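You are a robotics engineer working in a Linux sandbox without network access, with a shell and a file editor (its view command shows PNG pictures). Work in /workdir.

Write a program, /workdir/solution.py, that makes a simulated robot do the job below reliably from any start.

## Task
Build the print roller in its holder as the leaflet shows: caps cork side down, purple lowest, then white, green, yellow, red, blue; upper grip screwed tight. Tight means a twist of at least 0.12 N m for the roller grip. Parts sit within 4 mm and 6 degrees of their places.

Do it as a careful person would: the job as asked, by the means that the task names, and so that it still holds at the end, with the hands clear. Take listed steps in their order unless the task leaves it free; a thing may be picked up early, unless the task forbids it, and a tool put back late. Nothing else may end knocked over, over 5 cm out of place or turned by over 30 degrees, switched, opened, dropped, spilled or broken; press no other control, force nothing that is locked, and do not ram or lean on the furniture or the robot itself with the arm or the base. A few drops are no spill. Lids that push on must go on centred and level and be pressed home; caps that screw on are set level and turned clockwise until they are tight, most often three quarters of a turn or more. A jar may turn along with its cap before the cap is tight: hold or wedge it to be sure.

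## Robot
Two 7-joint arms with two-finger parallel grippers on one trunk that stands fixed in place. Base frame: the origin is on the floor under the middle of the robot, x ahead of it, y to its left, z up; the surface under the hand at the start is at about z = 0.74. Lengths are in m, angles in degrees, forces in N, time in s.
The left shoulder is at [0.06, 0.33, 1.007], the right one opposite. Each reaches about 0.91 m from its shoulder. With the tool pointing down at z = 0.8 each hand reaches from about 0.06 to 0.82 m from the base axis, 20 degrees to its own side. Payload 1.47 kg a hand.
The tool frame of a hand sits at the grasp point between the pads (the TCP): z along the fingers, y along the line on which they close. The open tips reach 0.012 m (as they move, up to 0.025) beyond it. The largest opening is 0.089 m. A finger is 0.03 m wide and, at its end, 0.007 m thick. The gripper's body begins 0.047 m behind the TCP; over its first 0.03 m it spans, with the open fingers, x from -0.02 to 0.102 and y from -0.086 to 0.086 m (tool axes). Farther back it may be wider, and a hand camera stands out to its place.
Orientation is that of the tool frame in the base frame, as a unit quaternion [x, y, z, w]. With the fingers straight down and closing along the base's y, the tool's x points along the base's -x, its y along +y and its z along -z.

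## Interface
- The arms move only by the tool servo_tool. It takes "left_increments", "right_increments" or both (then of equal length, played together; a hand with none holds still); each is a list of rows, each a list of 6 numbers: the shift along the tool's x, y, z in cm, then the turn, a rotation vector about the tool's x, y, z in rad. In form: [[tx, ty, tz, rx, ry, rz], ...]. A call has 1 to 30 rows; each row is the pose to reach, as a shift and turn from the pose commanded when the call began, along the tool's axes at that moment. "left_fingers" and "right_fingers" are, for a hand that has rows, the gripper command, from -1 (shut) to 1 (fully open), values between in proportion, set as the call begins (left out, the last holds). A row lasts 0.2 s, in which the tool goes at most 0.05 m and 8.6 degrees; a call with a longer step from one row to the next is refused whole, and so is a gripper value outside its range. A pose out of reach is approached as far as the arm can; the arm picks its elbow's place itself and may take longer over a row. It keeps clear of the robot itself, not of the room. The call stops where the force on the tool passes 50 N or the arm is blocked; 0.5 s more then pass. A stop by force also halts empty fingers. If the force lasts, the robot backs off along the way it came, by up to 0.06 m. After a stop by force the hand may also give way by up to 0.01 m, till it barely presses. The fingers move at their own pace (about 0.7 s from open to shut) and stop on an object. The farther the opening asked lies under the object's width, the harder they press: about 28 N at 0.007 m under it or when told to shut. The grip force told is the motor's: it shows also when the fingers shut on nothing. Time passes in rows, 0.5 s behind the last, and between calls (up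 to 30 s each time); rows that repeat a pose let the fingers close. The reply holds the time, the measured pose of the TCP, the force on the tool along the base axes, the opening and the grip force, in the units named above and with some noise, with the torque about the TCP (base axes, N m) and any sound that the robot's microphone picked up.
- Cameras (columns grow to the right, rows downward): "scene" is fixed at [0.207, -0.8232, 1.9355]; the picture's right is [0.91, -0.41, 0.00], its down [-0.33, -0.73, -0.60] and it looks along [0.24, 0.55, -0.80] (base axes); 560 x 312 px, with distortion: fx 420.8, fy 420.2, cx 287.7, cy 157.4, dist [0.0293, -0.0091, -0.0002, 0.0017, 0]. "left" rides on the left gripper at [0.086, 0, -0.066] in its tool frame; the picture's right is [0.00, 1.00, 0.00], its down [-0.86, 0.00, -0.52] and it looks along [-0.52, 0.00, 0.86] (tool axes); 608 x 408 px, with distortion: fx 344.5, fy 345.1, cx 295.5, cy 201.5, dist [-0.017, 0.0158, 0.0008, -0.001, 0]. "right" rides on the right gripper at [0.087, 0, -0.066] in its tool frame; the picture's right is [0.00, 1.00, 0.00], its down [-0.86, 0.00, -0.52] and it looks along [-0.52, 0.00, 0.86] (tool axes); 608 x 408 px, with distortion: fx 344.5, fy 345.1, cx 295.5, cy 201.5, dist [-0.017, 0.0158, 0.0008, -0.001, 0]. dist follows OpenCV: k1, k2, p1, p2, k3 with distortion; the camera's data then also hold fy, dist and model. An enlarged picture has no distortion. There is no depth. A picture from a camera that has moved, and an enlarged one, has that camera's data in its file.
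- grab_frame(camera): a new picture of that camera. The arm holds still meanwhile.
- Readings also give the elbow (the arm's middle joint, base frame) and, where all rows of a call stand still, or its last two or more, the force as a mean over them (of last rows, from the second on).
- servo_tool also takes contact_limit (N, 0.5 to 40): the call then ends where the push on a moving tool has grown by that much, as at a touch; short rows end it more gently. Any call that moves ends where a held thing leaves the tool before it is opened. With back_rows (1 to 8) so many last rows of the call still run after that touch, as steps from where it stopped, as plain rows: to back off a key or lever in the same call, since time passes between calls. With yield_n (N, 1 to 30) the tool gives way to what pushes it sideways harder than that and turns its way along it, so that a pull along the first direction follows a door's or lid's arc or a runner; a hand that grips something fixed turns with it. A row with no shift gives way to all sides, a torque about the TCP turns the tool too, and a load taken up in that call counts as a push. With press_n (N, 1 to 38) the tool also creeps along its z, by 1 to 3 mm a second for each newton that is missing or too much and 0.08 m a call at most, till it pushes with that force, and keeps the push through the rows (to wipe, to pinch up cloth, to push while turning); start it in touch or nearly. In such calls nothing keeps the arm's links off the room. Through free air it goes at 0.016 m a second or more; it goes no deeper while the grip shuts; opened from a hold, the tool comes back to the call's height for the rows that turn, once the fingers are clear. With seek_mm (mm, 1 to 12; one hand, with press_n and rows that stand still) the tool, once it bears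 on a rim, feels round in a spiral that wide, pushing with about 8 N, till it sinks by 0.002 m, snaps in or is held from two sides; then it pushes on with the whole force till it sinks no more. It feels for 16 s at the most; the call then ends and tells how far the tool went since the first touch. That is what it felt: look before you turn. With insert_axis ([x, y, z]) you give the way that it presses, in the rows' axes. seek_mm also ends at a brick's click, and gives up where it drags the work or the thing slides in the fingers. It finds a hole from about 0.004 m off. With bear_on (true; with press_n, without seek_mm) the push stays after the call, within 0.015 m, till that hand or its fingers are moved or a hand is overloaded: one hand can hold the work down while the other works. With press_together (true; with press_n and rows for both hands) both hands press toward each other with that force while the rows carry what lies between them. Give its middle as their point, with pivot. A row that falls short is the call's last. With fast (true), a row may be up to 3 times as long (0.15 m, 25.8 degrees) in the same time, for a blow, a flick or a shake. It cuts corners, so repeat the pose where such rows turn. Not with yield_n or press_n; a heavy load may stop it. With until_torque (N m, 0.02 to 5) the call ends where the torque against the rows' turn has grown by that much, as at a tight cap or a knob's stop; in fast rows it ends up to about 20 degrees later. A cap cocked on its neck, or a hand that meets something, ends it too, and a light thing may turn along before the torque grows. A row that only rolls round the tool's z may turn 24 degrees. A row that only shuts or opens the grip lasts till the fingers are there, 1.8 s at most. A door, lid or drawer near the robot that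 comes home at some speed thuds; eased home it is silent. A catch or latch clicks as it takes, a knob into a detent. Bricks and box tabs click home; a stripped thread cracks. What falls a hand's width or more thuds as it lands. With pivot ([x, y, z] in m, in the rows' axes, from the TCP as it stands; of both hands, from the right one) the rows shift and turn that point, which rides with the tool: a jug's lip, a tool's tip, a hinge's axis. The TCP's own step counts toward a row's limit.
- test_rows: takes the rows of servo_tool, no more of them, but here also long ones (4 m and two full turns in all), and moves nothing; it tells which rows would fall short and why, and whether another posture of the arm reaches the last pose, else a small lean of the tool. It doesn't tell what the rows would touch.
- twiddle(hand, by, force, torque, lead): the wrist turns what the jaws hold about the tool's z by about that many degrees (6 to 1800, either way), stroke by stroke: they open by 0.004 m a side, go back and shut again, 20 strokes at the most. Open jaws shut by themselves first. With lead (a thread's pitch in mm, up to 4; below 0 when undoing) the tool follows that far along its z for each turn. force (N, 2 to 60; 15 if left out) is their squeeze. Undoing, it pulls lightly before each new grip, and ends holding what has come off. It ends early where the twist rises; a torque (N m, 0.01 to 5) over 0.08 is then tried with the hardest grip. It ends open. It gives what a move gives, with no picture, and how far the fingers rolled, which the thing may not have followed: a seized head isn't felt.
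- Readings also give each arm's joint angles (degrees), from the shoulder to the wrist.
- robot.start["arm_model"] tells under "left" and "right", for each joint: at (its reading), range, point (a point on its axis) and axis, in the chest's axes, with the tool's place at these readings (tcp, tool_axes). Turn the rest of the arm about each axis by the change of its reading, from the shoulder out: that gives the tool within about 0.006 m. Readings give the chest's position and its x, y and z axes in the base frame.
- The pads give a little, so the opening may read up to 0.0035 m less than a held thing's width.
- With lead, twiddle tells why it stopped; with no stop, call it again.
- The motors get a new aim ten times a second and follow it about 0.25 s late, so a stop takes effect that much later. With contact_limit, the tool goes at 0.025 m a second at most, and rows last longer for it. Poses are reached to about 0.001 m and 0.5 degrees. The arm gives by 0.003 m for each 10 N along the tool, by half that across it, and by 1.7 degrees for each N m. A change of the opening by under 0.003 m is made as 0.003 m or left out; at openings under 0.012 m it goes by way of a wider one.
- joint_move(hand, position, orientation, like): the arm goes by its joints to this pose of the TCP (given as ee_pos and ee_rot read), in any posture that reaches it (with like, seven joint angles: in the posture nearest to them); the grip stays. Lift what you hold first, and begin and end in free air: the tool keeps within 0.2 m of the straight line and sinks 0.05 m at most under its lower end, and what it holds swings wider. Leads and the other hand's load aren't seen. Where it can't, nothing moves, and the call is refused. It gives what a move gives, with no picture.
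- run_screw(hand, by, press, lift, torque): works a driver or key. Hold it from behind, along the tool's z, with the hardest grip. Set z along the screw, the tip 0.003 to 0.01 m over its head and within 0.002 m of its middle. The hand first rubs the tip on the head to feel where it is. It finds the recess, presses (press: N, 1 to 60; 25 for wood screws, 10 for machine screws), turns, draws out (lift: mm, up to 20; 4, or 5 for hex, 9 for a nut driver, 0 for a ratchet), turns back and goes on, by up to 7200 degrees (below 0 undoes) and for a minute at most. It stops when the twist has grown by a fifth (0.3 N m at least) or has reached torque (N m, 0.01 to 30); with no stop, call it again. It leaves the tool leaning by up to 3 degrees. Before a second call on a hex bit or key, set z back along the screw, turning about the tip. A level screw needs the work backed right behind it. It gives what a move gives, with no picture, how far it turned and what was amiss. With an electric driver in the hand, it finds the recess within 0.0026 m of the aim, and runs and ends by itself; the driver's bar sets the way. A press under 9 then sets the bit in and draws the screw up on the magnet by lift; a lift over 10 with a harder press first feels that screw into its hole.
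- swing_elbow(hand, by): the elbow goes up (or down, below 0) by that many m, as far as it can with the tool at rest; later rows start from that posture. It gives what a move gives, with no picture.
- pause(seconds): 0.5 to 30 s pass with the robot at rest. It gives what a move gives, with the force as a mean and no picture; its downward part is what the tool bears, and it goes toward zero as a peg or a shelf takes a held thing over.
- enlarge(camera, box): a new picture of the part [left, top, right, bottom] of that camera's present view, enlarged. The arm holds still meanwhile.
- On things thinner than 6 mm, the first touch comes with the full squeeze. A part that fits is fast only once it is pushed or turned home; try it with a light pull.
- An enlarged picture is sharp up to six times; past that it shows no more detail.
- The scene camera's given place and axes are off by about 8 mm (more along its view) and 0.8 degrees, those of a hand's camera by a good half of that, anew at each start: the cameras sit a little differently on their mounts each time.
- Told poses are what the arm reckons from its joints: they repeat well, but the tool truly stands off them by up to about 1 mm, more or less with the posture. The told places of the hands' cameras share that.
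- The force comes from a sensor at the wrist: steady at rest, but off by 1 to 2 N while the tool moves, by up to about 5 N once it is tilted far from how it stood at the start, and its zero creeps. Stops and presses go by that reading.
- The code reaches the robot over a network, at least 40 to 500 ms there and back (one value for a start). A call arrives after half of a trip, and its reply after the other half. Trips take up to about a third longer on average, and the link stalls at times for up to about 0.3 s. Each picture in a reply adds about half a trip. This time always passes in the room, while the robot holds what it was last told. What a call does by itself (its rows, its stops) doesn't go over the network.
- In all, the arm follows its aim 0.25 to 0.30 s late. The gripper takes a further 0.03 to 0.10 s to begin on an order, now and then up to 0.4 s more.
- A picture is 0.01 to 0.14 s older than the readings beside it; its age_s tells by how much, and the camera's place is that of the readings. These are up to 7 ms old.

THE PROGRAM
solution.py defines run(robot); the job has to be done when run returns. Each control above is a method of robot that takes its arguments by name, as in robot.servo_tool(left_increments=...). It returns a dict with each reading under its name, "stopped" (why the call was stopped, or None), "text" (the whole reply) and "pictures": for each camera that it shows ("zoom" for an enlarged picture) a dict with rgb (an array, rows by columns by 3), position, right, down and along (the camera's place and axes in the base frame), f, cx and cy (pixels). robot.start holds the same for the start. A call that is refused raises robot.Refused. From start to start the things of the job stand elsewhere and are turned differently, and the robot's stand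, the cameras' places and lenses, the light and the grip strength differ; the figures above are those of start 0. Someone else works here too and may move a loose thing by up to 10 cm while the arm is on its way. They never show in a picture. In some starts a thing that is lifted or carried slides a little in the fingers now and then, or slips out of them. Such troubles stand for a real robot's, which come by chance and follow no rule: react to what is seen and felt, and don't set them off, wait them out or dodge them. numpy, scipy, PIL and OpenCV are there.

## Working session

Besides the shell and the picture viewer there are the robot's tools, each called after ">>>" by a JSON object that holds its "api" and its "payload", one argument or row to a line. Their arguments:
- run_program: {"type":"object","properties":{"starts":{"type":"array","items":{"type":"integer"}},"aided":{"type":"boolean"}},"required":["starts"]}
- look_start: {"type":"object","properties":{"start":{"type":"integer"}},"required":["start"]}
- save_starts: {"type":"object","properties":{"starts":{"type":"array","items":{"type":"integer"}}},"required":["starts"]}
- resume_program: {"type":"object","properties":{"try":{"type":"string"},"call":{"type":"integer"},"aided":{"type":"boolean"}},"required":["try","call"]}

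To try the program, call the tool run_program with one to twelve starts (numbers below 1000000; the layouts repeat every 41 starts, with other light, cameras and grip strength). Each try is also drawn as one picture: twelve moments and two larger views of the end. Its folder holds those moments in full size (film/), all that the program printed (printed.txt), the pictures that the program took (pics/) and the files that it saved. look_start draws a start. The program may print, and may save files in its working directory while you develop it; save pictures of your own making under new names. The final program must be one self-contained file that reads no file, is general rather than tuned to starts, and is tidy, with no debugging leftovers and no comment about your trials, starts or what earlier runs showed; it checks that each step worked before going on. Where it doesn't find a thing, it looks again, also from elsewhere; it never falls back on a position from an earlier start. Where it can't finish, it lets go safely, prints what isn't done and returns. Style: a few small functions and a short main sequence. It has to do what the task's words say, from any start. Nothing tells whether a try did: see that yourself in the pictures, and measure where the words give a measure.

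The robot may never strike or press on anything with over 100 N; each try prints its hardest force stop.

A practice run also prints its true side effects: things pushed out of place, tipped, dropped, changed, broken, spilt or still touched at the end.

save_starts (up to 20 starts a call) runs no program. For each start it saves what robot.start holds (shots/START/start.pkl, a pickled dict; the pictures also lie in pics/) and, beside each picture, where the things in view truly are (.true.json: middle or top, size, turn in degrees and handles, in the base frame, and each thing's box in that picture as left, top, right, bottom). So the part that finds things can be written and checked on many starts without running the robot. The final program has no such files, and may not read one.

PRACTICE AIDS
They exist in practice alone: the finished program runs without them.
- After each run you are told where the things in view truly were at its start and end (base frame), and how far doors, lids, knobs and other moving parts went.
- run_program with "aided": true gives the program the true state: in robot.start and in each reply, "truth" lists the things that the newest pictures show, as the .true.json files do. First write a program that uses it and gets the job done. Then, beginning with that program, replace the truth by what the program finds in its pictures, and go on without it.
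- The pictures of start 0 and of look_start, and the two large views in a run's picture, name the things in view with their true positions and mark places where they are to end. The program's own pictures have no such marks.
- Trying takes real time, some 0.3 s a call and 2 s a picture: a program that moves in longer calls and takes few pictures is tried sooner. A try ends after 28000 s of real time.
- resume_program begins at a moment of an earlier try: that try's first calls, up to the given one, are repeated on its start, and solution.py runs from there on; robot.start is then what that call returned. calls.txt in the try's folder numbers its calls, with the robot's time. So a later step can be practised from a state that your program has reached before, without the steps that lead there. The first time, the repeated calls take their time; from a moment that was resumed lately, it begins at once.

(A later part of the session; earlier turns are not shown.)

```bash
cd /workdir && cat src/a_geom.py src/b_shape.py src/c_view.py
```

```text
import functools
import heapq
import itertools

import cv2
import numpy as np
from scipy.optimize import least_squares
from scipy.spatial.transform import Rotation

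MM = 0.001
DEG = np.pi / 180
UP = np.array([0.0, 0.0, 1.0])


# ---------------------------------------------------------------- poses (4 x 4 matrices)

def frame(rotation=None, at=(0, 0, 0)):
    pose = np.eye(4)
    if rotation is not None:
        pose[:3, :3] = rotation
    pose[:3, 3] = at
    return pose


def shift(x=0.0, y=0.0, z=0.0):
    return frame(at=(x, y, z))


def rotation_by(vector):
    return cv2.Rodrigues(np.asarray(vector, float))[0]


def turn(axis, degrees):
    return frame(rotation_by(np.eye(3)["xyz".index(axis)] * degrees * DEG))


def nudge(step):
    """The pose of a six-vector: a shift, then a rotation vector."""
    return frame(rotation_by(step[3:]), step[:3])


def as_step(pose):
    return np.r_[pose[:3, 3], Rotation.from_matrix(pose[:3, :3]).as_rotvec()]


def inverse(pose):
    return frame(pose[:3, :3].T, -pose[:3, :3].T @ pose[:3, 3])


def distance(pose, other):
    """How far two poses are apart; a turn counts as the way of a point 8 cm out."""
    step = as_step(inverse(pose) @ other)
    return np.linalg.norm(step[:3]) + 0.08 * np.linalg.norm(step[3:])


def carried(pose, points):
    return np.asarray(points) @ pose[:3, :3].T + pose[:3, 3]


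def heading(vector):
    return np.arctan2(vector[1], vector[0]) / DEG


def wrapped(angle, period=360.0):
    return (angle + period / 2) % period - period / 2


def leaning(azimuth, lean):
    """Fingers down, leaning toward the azimuth, with the camera on the upper side."""
    return turn("z", azimuth) @ turn("y", -lean) @ turn("x", 180)


# ---------------------------------------------------------------- shapes (drawn in mm)

def polygon(radius, corners):
    angles = np.arange(corners) * 2 * np.pi / corners
    return radius * MM * np.column_stack([np.cos(angles), np.sin(angles)])


def circle(diameter):
    return polygon(diameter / 2, 48)


def hexagon(across_flats):
    return polygon(across_flats / np.sqrt(3), 6)


def rectangle(x0, x1, y0, y1):
    return np.array([[x0, y0], [x1, y0], [x1, y1], [x0, y1]]) * MM


class Prism:
    """A convex outline drawn up along z, with or without a hole through it."""

    def __init__(self, outline, low, high, hole=None):
        self.outline, self.low, self.high = outline, low * MM, high * MM
        self.hole = None if hole is None else Prism(hole, low, high)
        sides = np.roll(outline, -1, 0) - outline
        normals = np.column_stack([sides[:, 1], -sides[:, 0], 0 * sides[:, 0]])
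        normals /= np.linalg.norm(normals, axis=1, keepdims=True)
        self.limits = np.r_[(normals[:, :2] * outline).sum(1), self.high, -self.low]
        self.normals = np.vstack([normals, UP, -UP])

    def crossed(self, starts, ways):
        """The share of each ray that runs through material."""
        rate = ways @ self.normals.T + 1e-12
        reach = (self.limits - starts @ self.normals.T) / rate
        share = np.where(rate > 0, reach, 1).min(1).clip(max=1) - np.where(rate < 0, reach, 0).max(1)
        return share.clip(0) - (self.hole.crossed(starts, ways) if self.hole else 0)

    def distance(self, points):
        beyond = points @ self.normals.T - self.limits
        aside, along = beyond[:, :-2].max(1), beyond[:, -2:].max(1)
        return np.hypot(aside.clip(0), along.clip(0)) + np.maximum(aside, along).clip(max=0)

    def long_edges(self, eye):
        corners = self.outline
        if len(corners) > 6:
            radius = np.linalg.norm(corners[0])
            aside = np.arccos(radius / max(radius, np.linalg.norm(eye[:2])))
            angles = heading(eye) * DEG + np.array([-aside, aside])
            corners = radius * np.column_stack([np.cos(angles), np.sin(angles)])
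        long = self.high - self.low > 15 * MM
        return [(np.r_[c, self.low], np.r_[c, self.high]) for c in corners if long]


class Shape:
    """Prisms along z, and the rims (outline, z) that show as edges on them."""

    def __init__(self, prisms, rims=()):
        self.prisms = [Prism(*prism) for prism in prisms]
        self.rims = [np.column_stack([outline, np.full(len(outline), z * MM)]) for outline, z in rims]
        self.length = max(prism.high for prism in self.prisms)
        self.radius = max(np.linalg.norm(prism.outline, axis=1).max() for prism in self.prisms)
        self.middle = self.length / 2 * UP

    def distance(self, points):
        return np.min([prism.distance(points) for prism in self.prisms], 0)

    def hides(self, points, eye):
        ways = eye - points
        crossed = np.max([prism.crossed(points, ways) for prism in self.prisms], 0)
        return crossed * np.linalg.norm(ways, axis=1) > 0.3 * MM

    @functools.cache
    def inner_points(self):
        points = np.mgrid[-81:82:3, -60:61:3, 3:self.length / MM:4].reshape(3, -1).T * MM
        clear = [prism.hole.distance(points) > 2 * MM for prism in self.prisms if prism.hole]
        points = points[np.all([self.distance(points) < -2 * MM] + clear, 0)]
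        return points[::len(points) // 200 + 1]

    def edges(self, eye):
        """Points on the edges that show from the eye, and their directions."""
        lines = [line for rim in self.rims for line in zip(rim, np.roll(rim, -1, 0))]
        lines += [line for prism in self.prisms for line in prism.long_edges(eye)]
        first, last = np.array(lines).transpose(1, 0, 2)
        lengths = np.linalg.norm(last - first, axis=1)
        counts = np.clip(np.round(lengths / (1.2 * MM)), 1, 24).astype(int)
        line = np.repeat(np.arange(len(counts)), counts)
        share = np.concatenate([(np.arange(n) + 1) / (n + 1) for n in counts])
        points = first[line] + share[:, None] * (last - first)[line]
        shown = ~self.hides(points, eye)
        return points[shown], ((last - first) / lengths[:, None])[line][shown]


def box(x0, x1, y0, y1, z0, z1):
    return Shape([(rectangle(x0, x1, y0, y1), z0, z1)])


def washer(outline, hole, height):
    return Shape([(outline, 0, height, hole)], itertools.product([outline, hole], [0, height]))


PLATE = rectangle(-40, 40, -60, 60)
HOLDER = Shape([(PLATE, 0, 8), (circle(52.2), 8, 45.3, hexagon(22.7))],
               [(PLATE, 0), (PLATE, 8), (circle(52.2), 8), (circle(52.2), 45.7), (hexagon(22.7), 45.2)])
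HANDLE, ROD = (hexagon(22.1), 1.2, 70), (circle(7.6), 70, 199)
AXLE = Shape([HANDLE, ROD, (circle(7), 199, 208)],
             [(hexagon(22.1), 1.2), (hexagon(22.1), 70), (circle(7.6), 70), (circle(5.5), 209)])
CORE = Shape([(circle(36.1), 0, 8), (hexagon(16), 8, 127.7), (hexagon(13.4), 127.7, 129)],
             [(circle(36.1), 0), (circle(36.1), 8), (hexagon(16), 8), (hexagon(16), 127.7),
              (hexagon(13.4), 129), (circle(8.6), 129)])
CAP = Shape([(circle(40.2), 0, 2, hexagon(16.75)), (circle(39.4), 2, 11.8, hexagon(16.75))],
            [(circle(40.2), 0), (circle(39.4), 11.3), (hexagon(16.75), 0), (hexagon(16.75), 12)])
RING = washer(circle(31.1), circle(19.25), 8)
DISC = washer(circle(36.2), hexagon(16.8), 8)
GRIP = Shape([(hexagon(22.1), 0, 68.6), (hexagon(19.1), 68.6, 70.1)],
             [(hexagon(22.1), 0), (circle(8.4), 0), (hexagon(22.1), 68.6), (hexagon(19.1), 70.1)])

REST = Shape([(rectangle(-80, 80, -25, 25), 0, 19)], [(rectangle(-80, 80, -25, 25), 5)])
BOTTLE_CAP = Shape([(circle(31), 0, 13)], [(circle(30), 12)])
TOPS = {HOLDER: HOLDER,
        AXLE: Shape([(circle(7.6), 150, 199), (circle(7), 199, 208)], [(circle(7), 207), (circle(5.5), 209)]),
        CORE: Shape([(hexagon(16), 100, 127.7), (hexagon(13.4), 127.7, 129)],
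                    [(hexagon(16), 127.7), (hexagon(13.4), 129), (circle(8.6), 129)])}
GRIP_HOLE = Shape([(hexagon(22.1), 0, 1)], [(circle(8.4), 0)])

# ---------------------------------------------------------------- fitting shapes to pictures

class View:
    """A picture without distortion, with its camera's pose and the things that stand in its way."""

    def __init__(self, picture, mount_error, screens=()):
        self.f, self.centre = picture["f"], np.array([picture["cx"], picture["cy"]])
        self.rgb = picture["rgb"]
        if "dist" in picture:
            plain = np.array([[self.f, 0, self.centre[0]], [0, self.f, self.centre[1]], [0, 0, 1]])
            lens = plain.copy()
            lens[1, 1] = picture["fy"]
            self.rgb = cv2.undistort(self.rgb, lens, np.asarray(picture["dist"], float), None, plain)
        axes = np.column_stack([picture["right"], picture["down"], picture["along"]])
        self.told = frame(Rotation.from_matrix(axes).as_matrix(), picture["position"])
        self.pose = self.told @ mount_error
        self.screens = list(screens)

    def project(self, points):
        local = carried(inverse(self.pose), points)
        return self.centre + self.f * local[..., :2] / np.maximum(local[..., 2:], 1e-3)

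    def shows(self, points):
        pixels = self.project(points)
        shown = ((pixels > 4) & (pixels < np.array(self.rgb.shape[1::-1]) - 5)).all(1)
        for thing in self.screens:
            back = inverse(thing.pose)
            shown &= ~thing.shape.hides(carried(back, points), carried(back, self.pose[:3, 3]))
        return shown

    def pixels_per_m(self, point):
        return self.f / max(carried(inverse(self.pose), point)[2], 0.02)

    def sample(self, image, pixels):
        pixels = np.asarray(pixels, np.float32)
        return cv2.remap(image, pixels[..., 0], pixels[..., 1], cv2.INTER_LINEAR,
                         borderMode=cv2.BORDER_REPLICATE)

    def outline(self, shape, pose):
        """The shape's visible edge points (in its own frame), their pixels and their normals."""
        points, ways = shape.edges(carried(inverse(pose), self.pose[:3, 3]))
        shown = self.shows(carried(pose, points))
        points, ways = points[shown], ways[shown]
        pixels = self.project(carried(pose, points))
        along = self.project(carried(pose, points + 0.1 * MM * ways)) - pixels
        along /= np.linalg.norm(along, axis=1, keepdims=True) + 1e-12
        return points, pixels, along[:, ::-1] * [1, -1]

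    def smooth(self, blur):
        """The picture on a scale that evens out light and shade, and the grain of its gradient."""
        image = cv2.GaussianBlur(np.sqrt(self.rgb.astype(np.float32) + 4), (0, 0), blur)
        grain = np.median(np.linalg.norm(image[::4, 2::4] - image[::4, :-2:4], axis=2)) / 2
        return image, max(grain, 0.004)


def best_overlap(view, shape, guesses, reach):
    """Slides each guess across the picture, up to reach, to where its edges match best."""
    scale = view.pixels_per_m(carried(guesses[0], shape.middle))
    stride = max(1.0, 0.4 * MM * scale, reach * scale / 20)
    image, grain = view.smooth(stride)
    dy, dx = np.gradient(image, axis=(0, 1))
    tensor = np.dstack([(dx * dx).sum(2), (dx * dy).sum(2), (dy * dy).sum(2)])
    span = np.arange(-int(reach * scale / stride), int(reach * scale / stride) + 1) * stride
    moves = np.array(list(itertools.product(span, span)))
    best = (-1.0, guesses[0])
    for guess in guesses:
        points, pixels, normals = view.outline(shape, guess)
        if len(points) < 8:
            continue
        xx, xy, yy = view.sample(tensor, pixels[:, None] + moves).transpose(2, 0, 1)
        nx, ny = normals[:, :1], normals[:, 1:]
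        across = xx * nx * nx + 2 * xy * nx * ny + yy * ny * ny
        whole = xx + yy + (3 * grain) ** 2
        scores = ((across / whole) ** 4 * whole ** 0.2).mean(0)
        if scores.max() > best[0]:
            depth = carried(inverse(view.pose), carried(guess, points))[:, 2].mean()
            move = view.pose[:3, :2] @ moves[scores.argmax()] * depth / view.f
            best = (scores.max(), shift(*move) @ guess)
    return best[1]


def edge_offsets(view, image, pixels, normals, window):
    """For each pixel, how far along its normal the likeliest edge lies, and how strong it is."""
    steps = np.arange(-int(window) - 2, int(window) + 3)
    along = normals[:, ::-1] * [1, -1]
    line = pixels[:, None] + steps[:, None] * normals[:, None]
    profile = np.mean([view.sample(image, line + k * along[:, None]) for k in (-1.5, 0, 1.5)], 0)
    slope = np.linalg.norm(profile[:, 2:] - profile[:, :-2], axis=2) / 2
    before, here, after = slope[:, :-2], slope[:, 1:-1], slope[:, 2:]
    peaks = np.where((here >= before) & (here > after), here, 0)
    pick = np.arange(len(pixels)), (np.sqrt(peaks) * np.exp(-(steps[2:-2] / window) ** 2)).argmax(1)
    bend = np.minimum(before[pick] - 2 * here[pick] + after[pick], -1e-9)
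    fraction = np.clip((before[pick] - after[pick]) / (2 * bend), -0.5, 0.5)
    return steps[2:-2][pick[1]] + fraction, peaks[pick]


def fit_edges(view, shape, start, expected, pivot, spread):
    """Refines a pose, held near the expected one by the spread (mm, degrees) along the pivot's axes.

    Returns the pose and the share of the shape's visible edges that the picture confirms."""
    def pose_at(step):
        return pivot @ nudge(step) @ inverse(pivot) @ expected

    spread = np.asarray(spread) * np.repeat([MM, DEG], 3)
    scale = view.pixels_per_m(carried(start, shape.middle))
    image, grain = view.smooth(max(0.8, 0.08 * MM * scale))
    step = as_step(inverse(pivot) @ start @ inverse(expected) @ pivot)
    for width in (1.6, 1.2, 0.9, 0.7, 0.5, 0.4, 0.4):
        points, pixels, normals = view.outline(shape, pose_at(step))
        if len(points) < 12:
            return start, 0.0
        window = max(2.0, width * MM * scale)
        offsets, strength = edge_offsets(view, image, pixels, normals, window)
        trust = strength ** 2 / (strength ** 2 + (4 * grain) ** 2)
        moved = [view.project(carried(pose_at(step + d), points)) for d in np.eye(6) * 1e-5]
        rates = np.column_stack([((m - pixels) * normals).sum(1) for m in moved]) / 1e-5
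        noise = max(1.0, 0.3 * MM * scale)
        change = np.zeros(6)
        for _ in range(4):
            misses = offsets - rates @ change
            weights = trust / (1 + (misses / (0.4 * window)) ** 2) ** 2 / noise ** 2
            normal = rates.T @ (rates * weights[:, None]) + np.diag(spread ** -2.0)
            change = np.linalg.solve(normal, rates.T @ (weights * offsets) - step / spread ** 2)
        step += change
    confirmed = (np.abs(misses) < max(1.0, 0.35 * MM * scale)) & (strength > 3 * grain)
    return pose_at(step), confirmed.mean()
```

```bash
cd /workdir && cat src/d_find.py src/e_arm.py
```

```text
# ---------------------------------------------------------------- finding things on the table

TABLE = 0.74
CELL = 2 * MM
ANY = (-99, 999)
TINTS = {  # ranges of hue, saturation, and brightness against the table around
    "purple": ((245, 290), (0.3, 1), ANY), "white": (ANY, (0, 0.22), (1.2, 99)),
    "green": ((110, 165), (0.3, 1), ANY), "yellow": ((39, 70), (0.2, 1), ANY),
    "red": ((-20, 13), (0.35, 1), ANY), "blue": ((195, 240), (0.3, 1), ANY),
    "wood": ((17, 63), (0.17, 0.66), ANY), "dark": (ANY, (0, 0.35), (0, 0.78))}


class Stance:
    """A way for a thing to rest: its pose at the origin, its tinted patches, and what it lies on."""

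    def __init__(self, pose, patches, yaws=(0,), on=()):
        self.pose, self.patches, self.yaws, self.on = pose, patches, yaws, list(on)

    @functools.cache
    def stencil(self, shape):
        """Weights, seen from above, that are positive on the shape and negative on a band round it."""
        span = np.arange(-60, 61) * CELL
        back = inverse(self.pose)
        points = carried(back, [(x, y, -MM) for x in span for y in span])
        inside = shape.hides(points, carried(back, 9 * UP)).reshape(len(span), -1).astype(np.float32)
        band = cv2.dilate(inside, np.ones((9, 9))) - cv2.dilate(inside, np.ones((3, 3)))
        edge = 60 - int(np.hypot(*(np.argwhere(band) - 60).T).max().clip(max=60))
        return (inside / inside.sum() - band / band.sum())[edge:121 - edge, edge:121 - edge]


class Kind:
    def __init__(self, name, shape, stances=(), width=0):
        self.name, self.shape, self.stances, self.width = name, shape, stances, width * MM


class Thing:
    def __init__(self, kind, pose):
        self.kind, self.shape, self.pose = kind, kind.shape, pose

    @property
    def middle(self):
        return carried(self.pose, self.shape.middle)

    def distance(self, points):
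        return self.shape.distance(carried(inverse(self.pose), points))

    def balls(self, low=0.0, high=None):
        """Balls (x, y, z, radius) that cover the thing between these heights on its axis."""
        heights = np.linspace(low, high or self.shape.length, int(self.shape.length / 0.02) + 2)
        return np.column_stack([carried(self.pose, np.outer(heights, UP)), np.full(len(heights), self.shape.radius)])


def upright(shape, tint, yaws=(0,)):
    return Stance(np.eye(4), [(tint, shape)], yaws)


def lying(patches, height, middle, dip, step, on=()):
    """The axis along x and a flat up, with the point at middle on the axis at this height (mm)."""
    pose = shift(z=height * MM) @ turn("y", 90 + dip) @ turn("z", 30) @ shift(z=-middle * MM)
    return Stance(pose, patches, range(0, 360, step), on)


def cap_kind(tint):
    return Kind(f"{tint} cap", CAP, [upright(CAP, tint)], 41)


AXLE_PATCHES = [("wood", Shape([HANDLE])), ("white", Shape([ROD]))]
KINDS = {kind.name: kind for kind in [
    Kind("holder", HOLDER, [upright(Shape([(PLATE, 0, 8, circle(56))]), "blue", range(-90, 90, 10))]),
    Kind("axle rest", REST, [upright(REST, "wood", range(0, 180, 4))]),
    Kind("axle", AXLE, [lying(AXLE_PATCHES, 23, 104.5, 0, 3, [REST]), lying(AXLE_PATCHES, 11, 104.5, 0, 3)], 25),
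    Kind("core", CORE, [upright(CORE, "dark"), lying([("dark", CORE)], 13.3, 64.5, 4.7, 5)], 16),
    Kind("upper grip", GRIP, [lying([("wood", GRIP)], 11, 35, 0, 10), upright(GRIP, "wood")], 22),
    *map(cap_kind, ["purple", "white", "green", "yellow", "red", "blue"]),
    Kind("cork ring", RING, [upright(RING, "wood")], 31),
    Kind("end disc", DISC, [upright(DISC, "dark")], 36),
    Kind("bottle cap", BOTTLE_CAP, [upright(BOTTLE_CAP, tint) for tint in ("white", "yellow", "purple")])]}


class Plan:
    """The table from above, as a wide view shows it; rows run along x and columns along y."""

    def __init__(self, view):
        self.view = view
        grid = np.mgrid[0.22:1.05:CELL, -0.75:0.75:CELL].transpose(1, 2, 0)
        points = np.dstack([grid, np.full(grid.shape[:2], TABLE + 10 * MM)])
        coarse = view.shows(points[::4, ::4].reshape(-1, 3)).reshape(points[::4, ::4, 0].shape)
        rows, columns = np.nonzero(coarse)
        crop = np.s_[4 * rows.min():4 * rows.max(), 4 * columns.min():4 * columns.max()]
        self.points, self.shown = points[crop], coarse.repeat(4, 0).repeat(4, 1)[crop]
        rgb = view.sample(cv2.GaussianBlur(view.rgb, (0, 0), 0.6), view.project(self.points))
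        table = np.median(rgb[self.shown], 0)
        self.grey = np.where(self.shown, rgb.mean(2), table.mean())
        hue, saturation, _ = cv2.split(cv2.cvtColor((rgb / table).astype(np.float32), cv2.COLOR_RGB2HSV))
        around = cv2.medianBlur(self.grey.astype(np.uint8), 41)
        colours = (hue + 30) % 360 - 30, saturation, self.grey / (around + 1.0)
        self.tinted = {tint: np.all([(low <= value) & (value <= high) for value, (low, high) in zip(colours, ranges)],
                                    0).astype(np.float32) * self.shown for tint, ranges in TINTS.items()}

    def matches(self, stance):
        """The scores and poses of the places where the stance's patches match."""
        scores = np.mean([[cv2.filter2D(self.tinted[tint], -1, turned(stance.stencil(shape), yaw),
                                        borderType=cv2.BORDER_CONSTANT) for yaw in stance.yaws]
                          for tint, shape in stance.patches], 0)
        best = scores.max(0)
        while best.max() > 0.45:
            row, column = np.unravel_index(best.argmax(), best.shape)
            yaw = stance.yaws[scores[:, row, column].argmax()]
            yield best[row, column], shift(*self.points[row, column, :2], TABLE) @ turn("z", yaw) @ stance.pose
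            best[max(0, row - 12):row + 13, max(0, column - 12):column + 13] = 0

    def cover(self, stance, pose):
        """The share of each patch that has its tint here, for the patches in sight."""
        eye, corner = self.view.pose[:3, 3], self.points[0, 0]
        for tint, shape in stance.patches:
            points = carried(pose, shape.inner_points())
            points = points[self.view.shows(points)]
            if len(points) > 0.7 * len(shape.inner_points()):
                seen = eye + (points - eye) * (corner[2] - eye[2]) / (points[:, 2:] - eye[2])
                yield self.view.sample(self.tinted[tint], (seen - corner)[None, :, 1::-1] / CELL).mean()

    def lines(self, mask, length):
        """The points of the mask that lie in straight runs of this length (x, y in cells)."""
        inner = cv2.erode(self.shown.astype(np.uint8), np.ones((7, 7)), borderValue=0)
        wide = cv2.dilate(inner * (mask > 0), np.ones((3, 3)))
        return self.points[cv2.morphologyEx(wide, cv2.MORPH_OPEN, np.ones(length), borderValue=0) > 0]


def turned(image, degrees):
    middle = (len(image) - 1) / 2
    return cv2.warpAffine(image, cv2.getRotationMatrix2D((middle, middle), degrees, 1), image.shape)


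def fit_resting(view, shape, pose, reach, yaws=(0,)):
    """Fits a thing that rests near this pose; returns its pose and the confirmed share of its edges."""
    spot = shift(*carried(pose, shape.middle))
    start = best_overlap(view, shape, [spot @ turn("z", yaw) @ inverse(spot) @ pose for yaw in yaws], reach)
    return fit_edges(view, shape, start, start, shift(*carried(start, shape.middle)), [5, 5, 0.3, 0.2, 0.2, 5])


def spot(plans, kind, count, known, least=0.2):
    """Up to count things of this kind that match at least so well, the surest first, apart from the known things."""
    def beneath(thing, others):
        return [other.shape for other in others if other.distance(thing.middle[None]) < 8 * MM]

    sightings, found = [], []
    for plan, stance in itertools.product(plans, kind.stances):
        for score, pose in itertools.islice(plan.matches(stance), count + 3):
            yaws = range(0, 60, 10) if len(stance.yaws) == 1 else (-3, 0, 3)
            pose, share = fit_resting(plan.view, kind.shape, pose, 8 * MM, yaws)
            covers = [cover for other in plans for cover in other.cover(stance, pose)]
            worth = score * share * np.sum(covers) / (len(covers) + 0.1) * (1 if stance is kind.stances[0] else 0.7)
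            if worth > least and beneath(Thing(kind, pose), known) == stance.on:
                sightings.append((worth, Thing(kind, pose)))
    for worth, thing in sorted(sightings, key=lambda sighting: -sighting[0]):
        if not beneath(thing, found):
            thing.worth = worth
            found.append(thing)
    return found[:count]


def leaflet_foot(plans, holder):
    """Points (x, y) on the leaflets' lower edges: long, sharp steps from the table to white."""
    steps = [plan.lines(np.roll(plan.grey, -2, 0) > 1.3 * np.roll(plan.grey, 2, 0).clip(np.median(plan.grey)), (1, 40))
             for plan in plans]
    points = np.vstack(steps)[:, :2]
    points = np.unique(points[points[:, 0] > holder.middle[0] + 0.14].round(2), axis=0)
    return points[points[:, 0] < points[:, 0].min(initial=9) + 0.05]


def wall_side(plans):
    """The y of the wooden trim where the table meets the wall on the left."""
    trim = np.vstack([plan.lines(plan.tinted["wood"], (100, 1)) for plan in plans])[:, 1]
    return trim[trim > 0.42].min(initial=0.68)

# ---------------------------------------------------------------- the arms

class Trouble(Exception):
    """A step did not work."""


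HOME = np.array([3, -42, 0, 110, 0, 75, 0]) * DEG
CAMERA = shift(0.086, 0, -0.066) @ turn("y", -31.1) @ turn("z", 90)
FULL_OPENING = 0.089


def tip_length(opening):
    """How far the finger tips reach beyond the TCP; they swing forward as they close."""
    return np.sqrt(0.054 ** 2 - ((opening - 0.018) / 2) ** 2) - 0.029


def finger_shape(opening):
    gap, tip = opening / 2 / MM, tip_length(opening) / MM
    blocks = [(15.5, 0, 7.5, tip - 45, tip + 0.5), (9, 7, 13, tip - 45, tip - 7), (11, 2, 40, -70, tip - 38)]
    return Shape([(rectangle(-half, half, *sorted([side * (gap + inner), side * (gap + outer)])), low, high)
                  for half, inner, outer, low, high in blocks for side in (-1, 1)])


def hand_balls(opening):
    """Balls (x, y, z, radius) that cover the hand, in the tool frame."""
    gap, tip = opening / 2 / MM, tip_length(opening) / MM
    half = [(x, gap + 4, tip - back, 4.5) for x in (-10.5, 0, 10.5) for back in (4.5, 14, 26, 38)]
    half += [(0, gap + 8, tip - 24, 9), (0, gap + 10, tip - 44, 13), (0, gap + 28, -66, 18),
             (0, 30, -70, 25), (0, 22, -100, 32), (0, 14, -130, 38)]
    middle = [(0, 0, -70, 25), (-40, 0, -83, 21), (-40, 0, -103, 21), (88, 0, -68, 22), (66, 0, -85, 11),
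              (48, 0, -98, 11), (0, 0, -165, 55), (0, 0, -210, 52), (0, 0, -250, 52)]
    return np.array(half + [(x, -y, z, radius) for x, y, z, radius in half] + middle) * MM


def placed(pose, balls):
    return np.column_stack([carried(pose, balls[:, :3]), balls[:, 3]])


class Chain:
    """An arm's kinematics, from the model that the robot tells."""

    def __init__(self, start, side):
        model = start["arm_model"][side]
        chest = frame(np.array(start["chest axes"]).T, start["chest position"])
        self.zero, self.range = np.array(model["at"]) * DEG, np.array(model["range"]) * DEG
        self.points = carried(chest, model["point"])
        self.axes = np.array(model["axis"]) @ chest[:3, :3].T
        self.axes /= np.linalg.norm(self.axes, axis=1, keepdims=True)
        self.tool = chest @ frame(np.array(model["tool_axes"]).T, model["tcp"])
        self.shoulder = self.points[0]

    def forward(self, joints):
        """The tool's pose, and each joint's point and axis."""
        pose, points, axes = np.eye(4), [], []
        for point, axis, angle in zip(self.points, self.axes, joints - self.zero):
            points.append(pose[:3, :3] @ point + pose[:3, 3])
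            axes.append(pose[:3, :3] @ axis)
            swing = rotation_by(axis * angle)
            pose = pose @ frame(swing, point - swing @ point)
        return pose @ self.tool, np.array(points), np.array(axes)

    def solve(self, target, joints, ease=0.0):
        """Joints near the given ones that reach the target, or None. Ease draws them to a plain posture."""
        low, high = self.range[:, 0] + 6 * DEG, self.range[:, 1] - 6 * DEG
        low[3] = 27 * DEG
        for count in range(60):
            pose, points, axes = self.forward(joints)
            miss = np.r_[target[:3, 3] - pose[:3, 3], 0.2 * cv2.Rodrigues(target[:3, :3] @ pose[:3, :3].T)[0][:, 0]]
            easing = ease if count < 25 else 0.0
            if not easing and np.linalg.norm(miss) < 0.2 * MM:
                return joints
            rates = np.vstack([np.cross(axes, pose[:3, 3] - points).T, 0.2 * axes.T])
            back = rates.T @ np.linalg.inv(rates @ rates.T + 1e-5 * np.eye(6))
            pull = -easing * joints * [0.3, 0, 1, 0, 0.3, 0, 0.1]
            change = back @ miss + pull - back @ (rates @ pull)
            joints = np.clip(joints + change * min(1, 0.3 / np.abs(change).max()), low, high)
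        return None

    def postures(self, target):
        """Elbow-up postures that reach the target, the plainest first."""
        way = target[:3, 3] - 0.247 * target[:3, 2] - self.shoulder
        if np.linalg.norm(way) > 0.725:
            return
        swing = heading(way) * self.axes[0, 2]
        for roll, bend in ((0, 30), (0, -30), (80, 50), (-80, 50), (140, 60), (-140, 60)):
            seed = np.array([swing, 15, 0, 110, roll, bend, 0]) * DEG
            pose, _, axes = self.forward(seed)
            twist = np.arctan2(np.cross(pose[:3, 1], target[:3, 1]) @ axes[6], pose[:3, 1] @ target[:3, 1])
            seed[6] = np.clip(twist, -160 * DEG, 160 * DEG)
            joints = self.solve(target, seed, ease=0.3)
            if joints is not None and (abs(joints / DEG - [0, 0, 0, 0, roll, 0, 0])[:5:2] < [110, 75, 100]).all():
                yield joints

    def balls(self, joints, hand):
        """Balls that cover the forearm and the hand."""
        pose, points, _ = self.forward(joints)
        forearm = np.column_stack([np.linspace(points[3], points[5], 6), np.linspace(0.075, 0.06, 6)])
        return np.vstack([forearm, placed(pose, hand)])


class Arm:
    """One arm with its hand and camera; it keeps the last readings and the pose last commanded."""

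    def __init__(self, robot, side):
        self.robot, self.side = robot, side
        self.chain = Chain(robot.start, side)
        self.mount, self.mount_error = CAMERA, np.eye(4)
        self.waiting = self.chain.balls(HOME, hand_balls(FULL_OPENING))
        self.held, self.in_hand = None, None
        self.note(robot.start)

    def note(self, reply, aim=None):
        def read(name):
            return np.array(reply[f"{self.side}_{name}"], float)

        self.pose = frame(Rotation.from_quat(read("ee_rot")).as_matrix(), read("ee_pos"))
        self.joints, self.opening = read("joint angles") * DEG, float(read("opening"))
        self.force = read("ft_force")
        arrived = aim is not None and not reply["stopped"] and distance(self.pose, aim) < 3 * MM
        self.aim = aim if arrived else self.pose
        return reply

    def balls(self, joints):
        """Balls that cover the forearm, the hand and what it holds."""
        load = [Thing(self.held.kind, self.in_hand).balls()] if self.held else []
        return self.chain.balls(joints, np.vstack([hand_balls(self.opening)] + load))

    def play(self, poses, opening=None, **options):
        """Moves the tool through these poses; returns why it stopped, or None."""
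        if opening is not None:
            options[f"{self.side}_fingers"] = float(np.clip(2 * opening / FULL_OPENING - 1, -1, 1))
        for first in range(0, len(poses), 30):
            batch = poses[first:first + 30]
            rows = [as_step(inverse(self.aim) @ pose) * [100, 100, 100, 1, 1, 1] for pose in batch]
            options[f"{self.side}_increments"] = np.array(rows).tolist()
            stopped = self.note(self.robot.servo_tool(**options), batch[-1])["stopped"]
            if stopped:
                return stopped
        return None

    def slide(self, target, pace=0.03, **options):
        """Moves the tool in a straight line, by pace a row; returns why it stopped, or None."""
        start, step = self.aim, as_step(inverse(self.aim) @ target)
        count = int(max(np.linalg.norm(step[:3]) / pace, np.linalg.norm(step[3:]) / (6 * DEG))) + 1
        stopped = self.play([start @ nudge(step * (k + 1) / count) for k in range(count)], **options)
        if stopped:
            done = as_step(inverse(start) @ self.pose)[:3] @ step[:3] / (step[:3] @ step[:3] + 1e-12)
            self.aim = start @ nudge(step * np.clip(done, 0, 1))
        return stopped

    def rock(self, point, degrees):
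        """Rolls the tool once round a cone about the point while it pushes down a little."""
        pivot, start = shift(*point), self.aim
        rolls = [np.array([np.cos(k * np.pi / 6), np.sin(k * np.pi / 6), np.sin(k * np.pi / 3)]) * min(1, k / 2, 8 - k / 2)
                 for k in range(17)]
        self.play([shift(z=-4 * MM) @ pivot @ frame(rotation_by(roll * degrees * DEG)) @ inverse(pivot) @ start
                   for roll in rolls])
        self.aim = shift(z=-4 * MM) @ start

    def settle(self, target):
        """Comes down on the target from above, and again until the readings agree with it."""
        for _ in range(5):
            self.slide(shift(z=8 * MM) @ target)
            self.slide(target, pace=5 * MM)
            if np.linalg.norm((self.pose - target)[:2, 3]) < 0.45 * MM:
                return
            self.aim = frame(self.aim[:3, :3], self.pose[:3, 3])

    def weigh(self):
        """The downward force on the tool at rest."""
        self.note(self.robot.pause(seconds=1), self.aim)
        return -self.force[2]

    def set_fingers(self, opening):
        self.play([self.aim] * 2, opening)

    def swing(self, joints):
        """Goes by the joints to a posture; returns why it stopped, or None."""
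        target = self.chain.forward(joints)[0]
        try:
            reply = self.robot.joint_move(hand=self.side, position=target[:3, 3].tolist(), like=(joints / DEG).tolist(),
                                          orientation=Rotation.from_matrix(target[:3, :3]).as_quat().tolist())
            return self.note(reply, target)["stopped"]
        except self.robot.Refused:  # as where two joints line up: the same way then goes in rows
            way = np.linspace(self.joints, joints, int(abs(joints - self.joints).sum() / (4 * DEG)) + 2)
            return self.play([self.chain.forward(posture)[0] for posture in way[1:]])

    def look(self, at=None, screens=()):
        """A picture from the hand's camera, enlarged on the balls (x, y, z, radius) if any are given."""
        if at is None:
            picture = self.robot.grab_frame(camera=self.side)["pictures"][self.side]
        else:
            picture = self.robot.enlarge(camera=self.side, box=self.box_round(np.array(at)))["pictures"]["zoom"]
        view = View(picture, self.mount_error, screens)
        view.tool = view.told @ inverse(self.mount)
        view.screens.append(Thing(Kind("fingers", finger_shape(self.opening)), view.tool))
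        return view

    def box_round(self, balls):
        picture = self.robot.start["pictures"][self.side]
        size = np.array(picture["rgb"].shape[1::-1])
        local = carried(inverse(self.pose @ self.mount @ self.mount_error), balls[:, :3])
        pixels = np.array([picture["cx"], picture["cy"]]) + picture["f"] * local[:, :2] / local[:, 2:]
        radii = picture["f"] * balls[:, 3:] / local[:, 2:]
        low, high = (pixels - radii).min(0), (pixels + radii).max(0)
        half = size * np.clip(((high - low) / size).max(), 1 / 6, 0.98) / 2
        middle = np.clip((low + high) / 2, half, size - half)
        return [int(edge) for edge in np.r_[middle - half, middle + half]]
```

```bash
cd /workdir && cat src/f_bench.py src/h_main.py dev.py
```

```text
# ---------------------------------------------------------------- the bench: what stands where, and moving about it

SURVEY = [(x, side * y) for side in (1, -1) for x, y in [(0.56, 0.03), (0.68, 0.28), (0.46, 0.28)]]
WIDER_SURVEY = [(x, side * y) for side in (1, -1) for x, y in [(0.38, 0.1), (0.72, 0.1), (0.74, 0.33), (0.5, 0.36)]]
OTHER_THINGS = {"axle rest": 1, "bottle cap": 9}


class Bench:
    def __init__(self, robot):
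        self.arms = [Arm(robot, "left"), Arm(robot, "right")]
        self.loose, self.built = [], []
        self.failed = []  # the tool's poses in the grasps that did not work
        self.sought = []  # the place over the part that was last sought
        self.floor = TABLE + CORE.length  # until the first survey, anything may stand up to this height
        self.foot, self.wall = np.zeros((0, 2)), 0.46

    def clearance(self, balls, ignore=()):
        """The least gap between the balls and the room or its things."""
        points, radii = balls[:, :3], balls[:, 3]
        x, y, z = points.T
        leaflets = np.maximum(0.85 * (self.foot[:, :1] + 0.6 * (z - TABLE) - x), abs(self.foot[:, 1:] - y) - 5 * MM)
        above = z - self.floor + np.where(radii < 5 * MM, 8 * MM, 0)  # finger tips may skim the table
        gaps = [above, self.wall - y, leaflets.min(0, initial=9)]
        for thing in self.loose + self.built:
            bounds = np.linalg.norm(points - thing.middle, axis=1) - thing.shape.length / 2 - thing.shape.radius
            if thing not in ignore and (bounds - radii).min() < 0.03:
                gaps.append(thing.distance(points))
        return (np.min(gaps, 0) - radii).min()

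    def room(self, arm, balls, ignore=()):
        """The clearance of an arm's balls, also from the other arm where that waits."""
        other = next(other for other in self.arms if other is not arm).waiting
        between = np.linalg.norm(balls[:, None, :3] - other[:, :3], axis=2) - balls[:, 3:] - other[:, 3]
        return min(self.clearance(balls, ignore), between.min() - 0.01)

    def passable(self, arm, route):
        """Whether the straight ways in joint space between these postures are free."""
        ends = [self.room(arm, arm.balls(route[k])) for k in (0, -1)]
        for leg, (first, last) in enumerate(zip(route, route[1:])):
            for share in np.linspace(0, 1, int(abs(last - first).max() * 40) + 2):
                least = min([0.02] + [gap + way * 0.04 for gap, way in zip(ends, (leg + share, len(route) - 1 - leg - share))])
                if self.room(arm, arm.balls(first + share * (last - first))) < least - 6 * MM:
                    return False
        return True

    def route(self, arm, goal):
        """The postures on the arm's lowest free way to the goal, or None."""
        for via, height in itertools.product(([], [HOME]), (0, 0.86, 0.93, 1.0, 1.07, 1.14)):
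            stops = [raised(arm, arm.joints, height), *via, raised(arm, goal, height), goal]
            stops = [stop for stop, before in zip(stops, [arm.joints] + stops) if stop is not before]
            if self.passable(arm, [arm.joints] + stops):
                return stops
        return None

    def travel(self, arm, goal):
        """Takes the arm to a posture, with the other arm out of the way."""
        for other in self.arms:
            if other is not arm and goal is not HOME and abs(other.joints - HOME).max() > 15 * DEG:
                self.travel(other, HOME)
        stops = self.route(arm, goal)
        if stops is None:
            raise Trouble(f"the {arm.side} arm has no free way")
        for stop in stops:
            stopped = arm.swing(stop)
            if stopped:
                raise Trouble(f"the {arm.side} arm was stopped on its way: {stopped}")

    def posture(self, arm, poses, ignore=(), opening=None, margin=2 * MM):
        """Joints for the first pose, from which the tool can slide through the others; or None."""
        hand = hand_balls(opening or arm.opening)
        for first in itertools.islice(arm.chain.postures(poses[0]), 2):
            joints = first
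            for pose in poses:
                joints = arm.chain.solve(pose, joints)
                if joints is None:
                    break
                balls = arm.chain.balls(joints, hand)
                if self.room(arm, balls, ignore) < margin or (balls @ [0, 1, 0, 1.5]).max() > self.wall:
                    break
            else:
                return first
        return None

    def views_from(self, arm, places):
        """Wide views straight down from those of the places (x, y) that lie on the arm's side."""
        for x, y in places:
            joints = self.posture(arm, [shift(x, y, 1.09) @ leaning(0, 31)]) if y * arm.chain.shoulder[1] > 0 else None
            if joints is not None:
                self.travel(arm, joints)
                yield arm.look(screens=self.built[1:])

    def look_at(self, balls, ways):
        """An enlarged view of the balls from the first of these offsets that a camera can reach."""
        point = balls[:, :3].mean(0)
        arms = sorted(self.arms, key=lambda arm: np.linalg.norm(arm.pose[:3, 3] - point))
        for arm, way, aside, lean in itertools.product(arms, ways, (0, -30, 30, -60, 60), (45, 31, 58, 15, 0)):
            tool = leaning(heading(point - arm.chain.shoulder) + aside, lean)
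            right, down, ahead = -(tool @ CAMERA)[:3, :3].T @ way
            if abs(right) < 0.55 * ahead and -0.4 * ahead < down < 0.05 * ahead:
                joints = self.posture(arm, [shift(*point + way - (tool @ CAMERA)[:3, 3]) @ tool], margin=0.02)
                if joints is not None and self.route(arm, joints):
                    self.travel(arm, joints)
                    return arm.look(balls)
        raise Trouble("no camera gets a clear view")

    def survey(self, names):
        """Looks the table over for the named parts and for what else stands on it; if parts lack, from more places."""
        plans = []
        for places, least in ((SURVEY + self.sought, 0.4), (WIDER_SURVEY, 0.2)):
            plans += [Plan(view) for arm in self.arms for view in self.views_from(arm, places)]
            if self.floor > TABLE:
                self.floor, self.foot, self.wall = TABLE, leaflet_foot(plans, self.built[0]), wall_side(plans)
            self.loose = []
            for name, kind in KINDS.items():
                if name in names:
                    self.loose += spot(plans, kind, names.count(name), self.built[:1] + self.loose, least)
                elif name in OTHER_THINGS:
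                    self.loose += spot(plans, kind, OTHER_THINGS[name], self.built[:1] + self.loose)
            if sum(thing.kind.name in names for thing in self.loose) == len(names):
                break


def raised(arm, joints, height):
    """The posture with the tool lifted to this height, and drawn in as far as that needs."""
    pose = arm.chain.forward(joints)[0]
    inward = (arm.chain.shoulder - pose[:3, 3]) * [1, 1, 0]
    for share in (0, 0.07, 0.15) if pose[2, 3] < height - 0.02 else ():
        lifted = arm.chain.solve(shift(*inward * share) @ shift(z=height - pose[2, 3]) @ pose, joints)
        if lifted is not None:
            return lifted
    return joints


def calibrate(bench, arm):
    """Finds the holder, and from its looks on several sides how the hand's camera truly sits."""
    sightings = (spot([Plan(view)], KINDS["holder"], 1, []) for view in bench.views_from(arm, SURVEY + WIDER_SURVEY))
    holder = next(itertools.chain.from_iterable(sightings), None)
    if holder is None:
        raise Trouble("the holder is not in sight")
    top, views, seen, mounts = carried(holder.pose, HOLDER.length * UP), [], [], []
    for aside, lean in ((-45, 12), (45, 12), (35, 50), (0, 31), (-35, 50)):
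        tool = leaning(heading(top - arm.chain.shoulder) + aside, lean)
        eye = top - (tool @ CAMERA)[:3, :3] @ [0, -0.03, 0.26]
        joints = bench.posture(arm, [shift(*eye - (tool @ CAMERA)[:3, 3]) @ tool])
        if joints is not None:
            bench.travel(arm, joints)
            view = arm.look(holder.balls())
            depths = [shift(*view.pose[:3, 2] * depth * MM) @ holder.pose for depth in range(-18, 19, 4)]
            pose = best_overlap(view, HOLDER, depths, 12 * MM)
            for _ in range(2):
                pose, share = fit_edges(view, HOLDER, pose, pose, pose, [8, 8, 8, 2, 2, 2])
            if share > 0.65:
                views.append(view)
                seen.append(inverse(view.pose) @ pose)
                mounts.append(as_step(inverse(CAMERA) @ inverse(arm.pose) @ view.told))
    if len(views) < 3:
        raise Trouble(f"the {arm.side} camera does not show the holder well")

    def stand(values):
        return shift(*holder.pose[:3, 3]) @ nudge(np.r_[values[6:9], 0, 0, values[9] + heading(holder.pose[:3, 0]) * DEG])

    def misses(values):
        steps = [as_step(inverse(stand(values)) @ view.told @ nudge(values[:6]) @ pose) for view, pose in zip(views, seen)]
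        return np.r_[(np.array(steps) / np.repeat([0.5 * MM, 0.1 * DEG], 3)).ravel(),
                     values[:6] / np.repeat([5 * MM, 0.5 * DEG], 3), (stand(values)[2, 3] - TABLE) / (0.5 * MM)]

    values = least_squares(misses, np.zeros(10), x_scale=MM, loss="soft_l1").x
    arm.mount, arm.mount_error = CAMERA @ nudge(np.mean(mounts, 0)), nudge(values[:6])
    bench.built = [Thing(holder.kind, stand(values))]


# ---------------------------------------------------------------- the job

ORDER = ["axle", "core", "purple cap", "cork ring", "white cap", "cork ring", "green cap", "cork ring", "yellow cap",
         "cork ring", "red cap", "cork ring", "blue cap", "end disc", "upper grip"]


def take(bench, things):
    """Picks one of the things up so that it can go on; if it rests awkwardly, it is first set down another way."""
    kind = things[0].kind
    for _ in range(4):
        for thing in things:
            bench.sought = [np.clip(thing.middle[:2], [0.4, -0.45], [0.72, 0.38])]
            if kind.shape is GRIP:
                find_hole(bench, thing)
            way = plan_pick(bench, thing, lambda arm, in_hand: plan_entry(bench, arm, kind, in_hand) is not None)
            if way:
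                pick(bench, thing, *way)
                return way[0]
        for stance in sorted(kind.stances, key=lambda stance: -stance.pose[2, 2]):
            way = plan_pick(bench, thing, lambda arm, in_hand: plan_rest(bench, arm, thing, in_hand, stance))
            if way:
                pick(bench, thing, *way)
                set_down(bench, way[0], stance)
                break
    raise Trouble(f"the hands have no way to the {kind.name}")


def add_part(bench, name):
    things = [thing for thing in bench.loose if thing.kind.name == name]
    if not things:
        raise Trouble(f"the {name} is not in sight")
    put_on(bench, take(bench, sorted(things, key=lambda thing: np.linalg.norm(thing.middle - bench.built[0].middle))))
    if not seated(bench, KINDS[name]):
        raise Trouble(f"the {name} is not in its place")


def missing(bench):
    return ORDER[len(bench.built[1:]):]


def free_hands(bench):
    """Sets down what a hand still holds, and opens the fingers."""
    for arm in bench.arms:
        arm.note(arm.robot.pause(seconds=1))
        if holds(arm):
            stances = [stance for stance in arm.held.kind.stances if plan_rest(bench, arm, arm.held, arm.in_hand, stance)]
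            set_down(bench, arm, (stances or arm.held.kind.stances)[0])
        arm.held = None
        arm.set_fingers(0.06)


def take_stock(bench):
    """Finds out afresh what is built and where the other parts are."""
    free_hands(bench)
    if bench.floor > TABLE:
        for arm in bench.arms:
            arm.swing(HOME)
        for arm in bench.arms:
            calibrate(bench, arm)
    elif missing(bench):
        seated(bench, KINDS[missing(bench)[0]])
    if missing(bench):
        bench.survey(missing(bench))


def run(robot):
    bench, undone = Bench(robot), None
    for _ in range(12):
        try:
            take_stock(bench)
            for name in missing(bench):
                add_part(bench, name)
            tighten(bench)
            undone = None
            break
        except (Trouble, robot.Refused) as trouble:
            print(f"Setback: {trouble}.")
            undone = [f"putting the {name} on" for name in missing(bench)] + ["tightening the upper grip"]
    try:
        free_hands(bench)
        for arm in bench.arms:
            bench.travel(arm, HOME)
    except (Trouble, robot.Refused) as trouble:
        print(f"The arms stay where they are: {trouble}.")
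    print("Not done: " + ", ".join(undone) + "." if undone else "The roller is built and its upper grip is tight.")


# ================= development suffix
import pickle, time, sys, traceback
np.set_printoptions(precision=1, suppress=True, linewidth=200)
LOG = []
import builtins
TR = []
def print(*a):
    TR.append(' '.join(map(str, a)))
    if sys._getframe(1).f_code.co_name in ('run', 'body'): builtins.print(f'[{STATE["n"]}]', *a)
STATE = dict(n=0, robot=None, t=0)
def _st(pose): return as_step(pose) / np.repeat([MM, DEG], 3)
_fit = fit_edges
def fit_edges(view, shape, start, expected, pivot, spread):
    pose, share = _fit(view, shape, start, expected, pivot, spread)
    who = sys._getframe(1).f_code.co_name
    if who in ('fit_resting', '<genexpr>'): who = sys._getframe(2).f_code.co_name
    if who not in ('spot',):
        if who != 'calibrate':
            print(f'   fit {who} #{view.n} share {share:.2f}', _st(inverse(pivot) @ pose @ inverse(expected) @ pivot))
        im = np.ascontiguousarray(getattr(view, 'drawn', view.rgb[:, :, ::-1]).copy())
        for p in view.outline(shape, pose)[1]:
            cv2.circle(im, (int(p[0] * 8), int(p[1] * 8)), 7, (255, 0, 255), -1, cv2.LINE_AA, 3)
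        if who != 'see_held': view.drawn = im
        cv2.imwrite(f'fit_{view.n:03d}.jpg', im)
        LOG.append(dict(who=who, n=view.n, shape=next((k for k, v in globals().items() if v is shape), None), start=start, expected=expected, pivot=pivot, spread=spread, pose=pose, share=share))
    return pose, share
_look = Arm.look
def look(self, at=None, screens=()):
    view = _look(self, at, screens)
    view.n = STATE['n']
    LOG.append(dict(who='look', n=view.n, side=self.side, pose=view.pose, told=view.told, tool=view.tool, opening=self.opening, zoom=at is not None,
                    held=self.held and (self.held.kind.name, self.in_hand.copy()), built=[(t.kind.name, t.pose.copy()) for t in STATE['bench'].built]))
    return view
Arm.look = look
class Spy:
    def __init__(s, robot): s.robot = robot; s.start = robot.start
    def __getattr__(s, name):
        f = getattr(s.robot, name)
        if name == 'Refused': return f
        def call(**kw):
            r = f(**kw); STATE['n'] += 1
            STATE['t'] = r.get('time_s', STATE['t'])
            if r.get('stopped') or 'sound' in r['text'] or 'hear' in r['text']:
                print('  !', STATE['n'], name, (r.get('stopped') or '')[:90], [l for l in r['text'].split('\n') if 'sound' in l or 'hear' in l])
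            if 'truth' in r: STATE['truth'] = r['truth']
            return r
        return call
def trace(name, info=lambda r, *a, **k: ''):
    owner, attr = (globals()[name.split('.')[0]], name.split('.')[1]) if '.' in name else (None, name)
    f = getattr(owner, attr) if owner else globals()[attr]
    def g(*a, **k):
        n0, c0 = STATE['n'], time.process_time()
        try: r = f(*a, **k)
        except Exception as e:
            print(f'{name} [{n0}-{STATE["n"]}] RAISED {e!r}'); raise
        print(f'{name} [{n0}-{STATE["n"]}] t={STATE["t"]:.0f} cpu={time.process_time() - c0:.1f}', info(r, *a, **k))
        return r
    setattr(owner, attr, g) if owner else globals().__setitem__(attr, g)
def _tl(t): return f'az {facing(t):.0f} lean {np.degrees(np.arccos(-t[2, 2])) * np.sign(t[2, 0]):.0f}'
_init = Bench.__init__
def init(self, robot): STATE['bench'] = self; _init(self, robot)
Bench.__init__ = init
trace('calibrate', lambda r, b, a: (_st(a.mount_error), _st(inverse(CAMERA) @ a.mount), _st(b.built[0].pose)))
trace('Bench.survey', lambda r, b, *a, **k: ' '.join(f'{t.kind.name[:6]}({t.middle[0]:.3f},{t.middle[1]:.3f}|{t.worth:.2f})' for t in b.loose if t.shape is not BOTTLE_CAP) + f' foot {b.foot.min(0, initial=9) * 1000} {b.foot.max(0, initial=0) * 1000} wall {b.wall:.3f}')
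trace('plan_pick', lambda r, b, t, *a: (t.kind.name, r and (r[0].side, _tl(r[1]), r[2] / DEG)))
trace('pick', lambda r, b, t, arm, *a: (t.middle * 1000, f'opening {arm.opening * 1000:.1f}'))
trace('line_up', lambda r, b, arm, back: (back, _tl(arm.aim), arm.joints / DEG, _st(inverse(arm.aim) @ arm.pose), 'z %.1f' % (arm.pose[2, 3] * 1000)))
trace('lower', lambda r, b, arm: (r, arm.force, 'z %.1f' % (arm.pose[2, 3] * 1000), 'lag %.1f' % ((arm.pose - arm.aim)[2, 3] * 1000)))
trace('Arm.rock')
trace('set_down', lambda r, b, arm, st: b.loose[-1].middle * 1000)
trace('find_hole', lambda r, b, g: heading(g.pose[:3, 2]))
trace('rise_of', lambda r, b, p, *a: (p.kind.name, r and round(r * 1000, 1)))
trace('screw', lambda r, a, d: (r, a.pose[:3, 3] * 1000, a.joints[6] / DEG))
trace('tighten')
trace('Arm.weigh', lambda r, a: r)
trace('start_thread', lambda r, *a: r)
_add = add_part
def add_part(bench, name):
    LOG.append(dict(who='state', n=STATE['n'], name=name, built=[(t.kind.name, t.pose.tolist()) for t in bench.built], loose=[(t.kind.name, t.pose.tolist()) for t in bench.loose],
                    foot=bench.foot.tolist(), wall=float(bench.wall), mounts=[(a.mount.tolist(), a.mount_error.tolist()) for a in bench.arms]))
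    print(f'== {name} at call {STATE["n"]}')
    return _add(bench, name)
def restore(robot, S):
    b = Bench(robot); b.floor = TABLE; b.foot = np.array(S['foot']).reshape(-1, 2); b.wall = S['wall']
    b.built = [Thing(KINDS[n], np.array(p)) for n, p in S['built']]; b.loose = [Thing(KINDS[n], np.array(p)) for n, p in S['loose']]
    for a, (m, e) in zip(b.arms, S['mounts']): a.mount, a.mount_error = np.array(m), np.array(e)
    robot.start['pictures'] = {s: dict(rgb=np.zeros((408, 608, 3)), cx=c[0], cy=c[1], f=c[2]) for s, c in S['cams'].items()}
    return b
_run = run
def run(robot):
    try: _run(Spy(robot))
    except Exception: print(traceback.format_exc()[-900:])
    pickle.dump(LOG, open('log.pkl', 'wb')); open('trace.txt', 'w').write('\n'.join(TR) + '\n')
```

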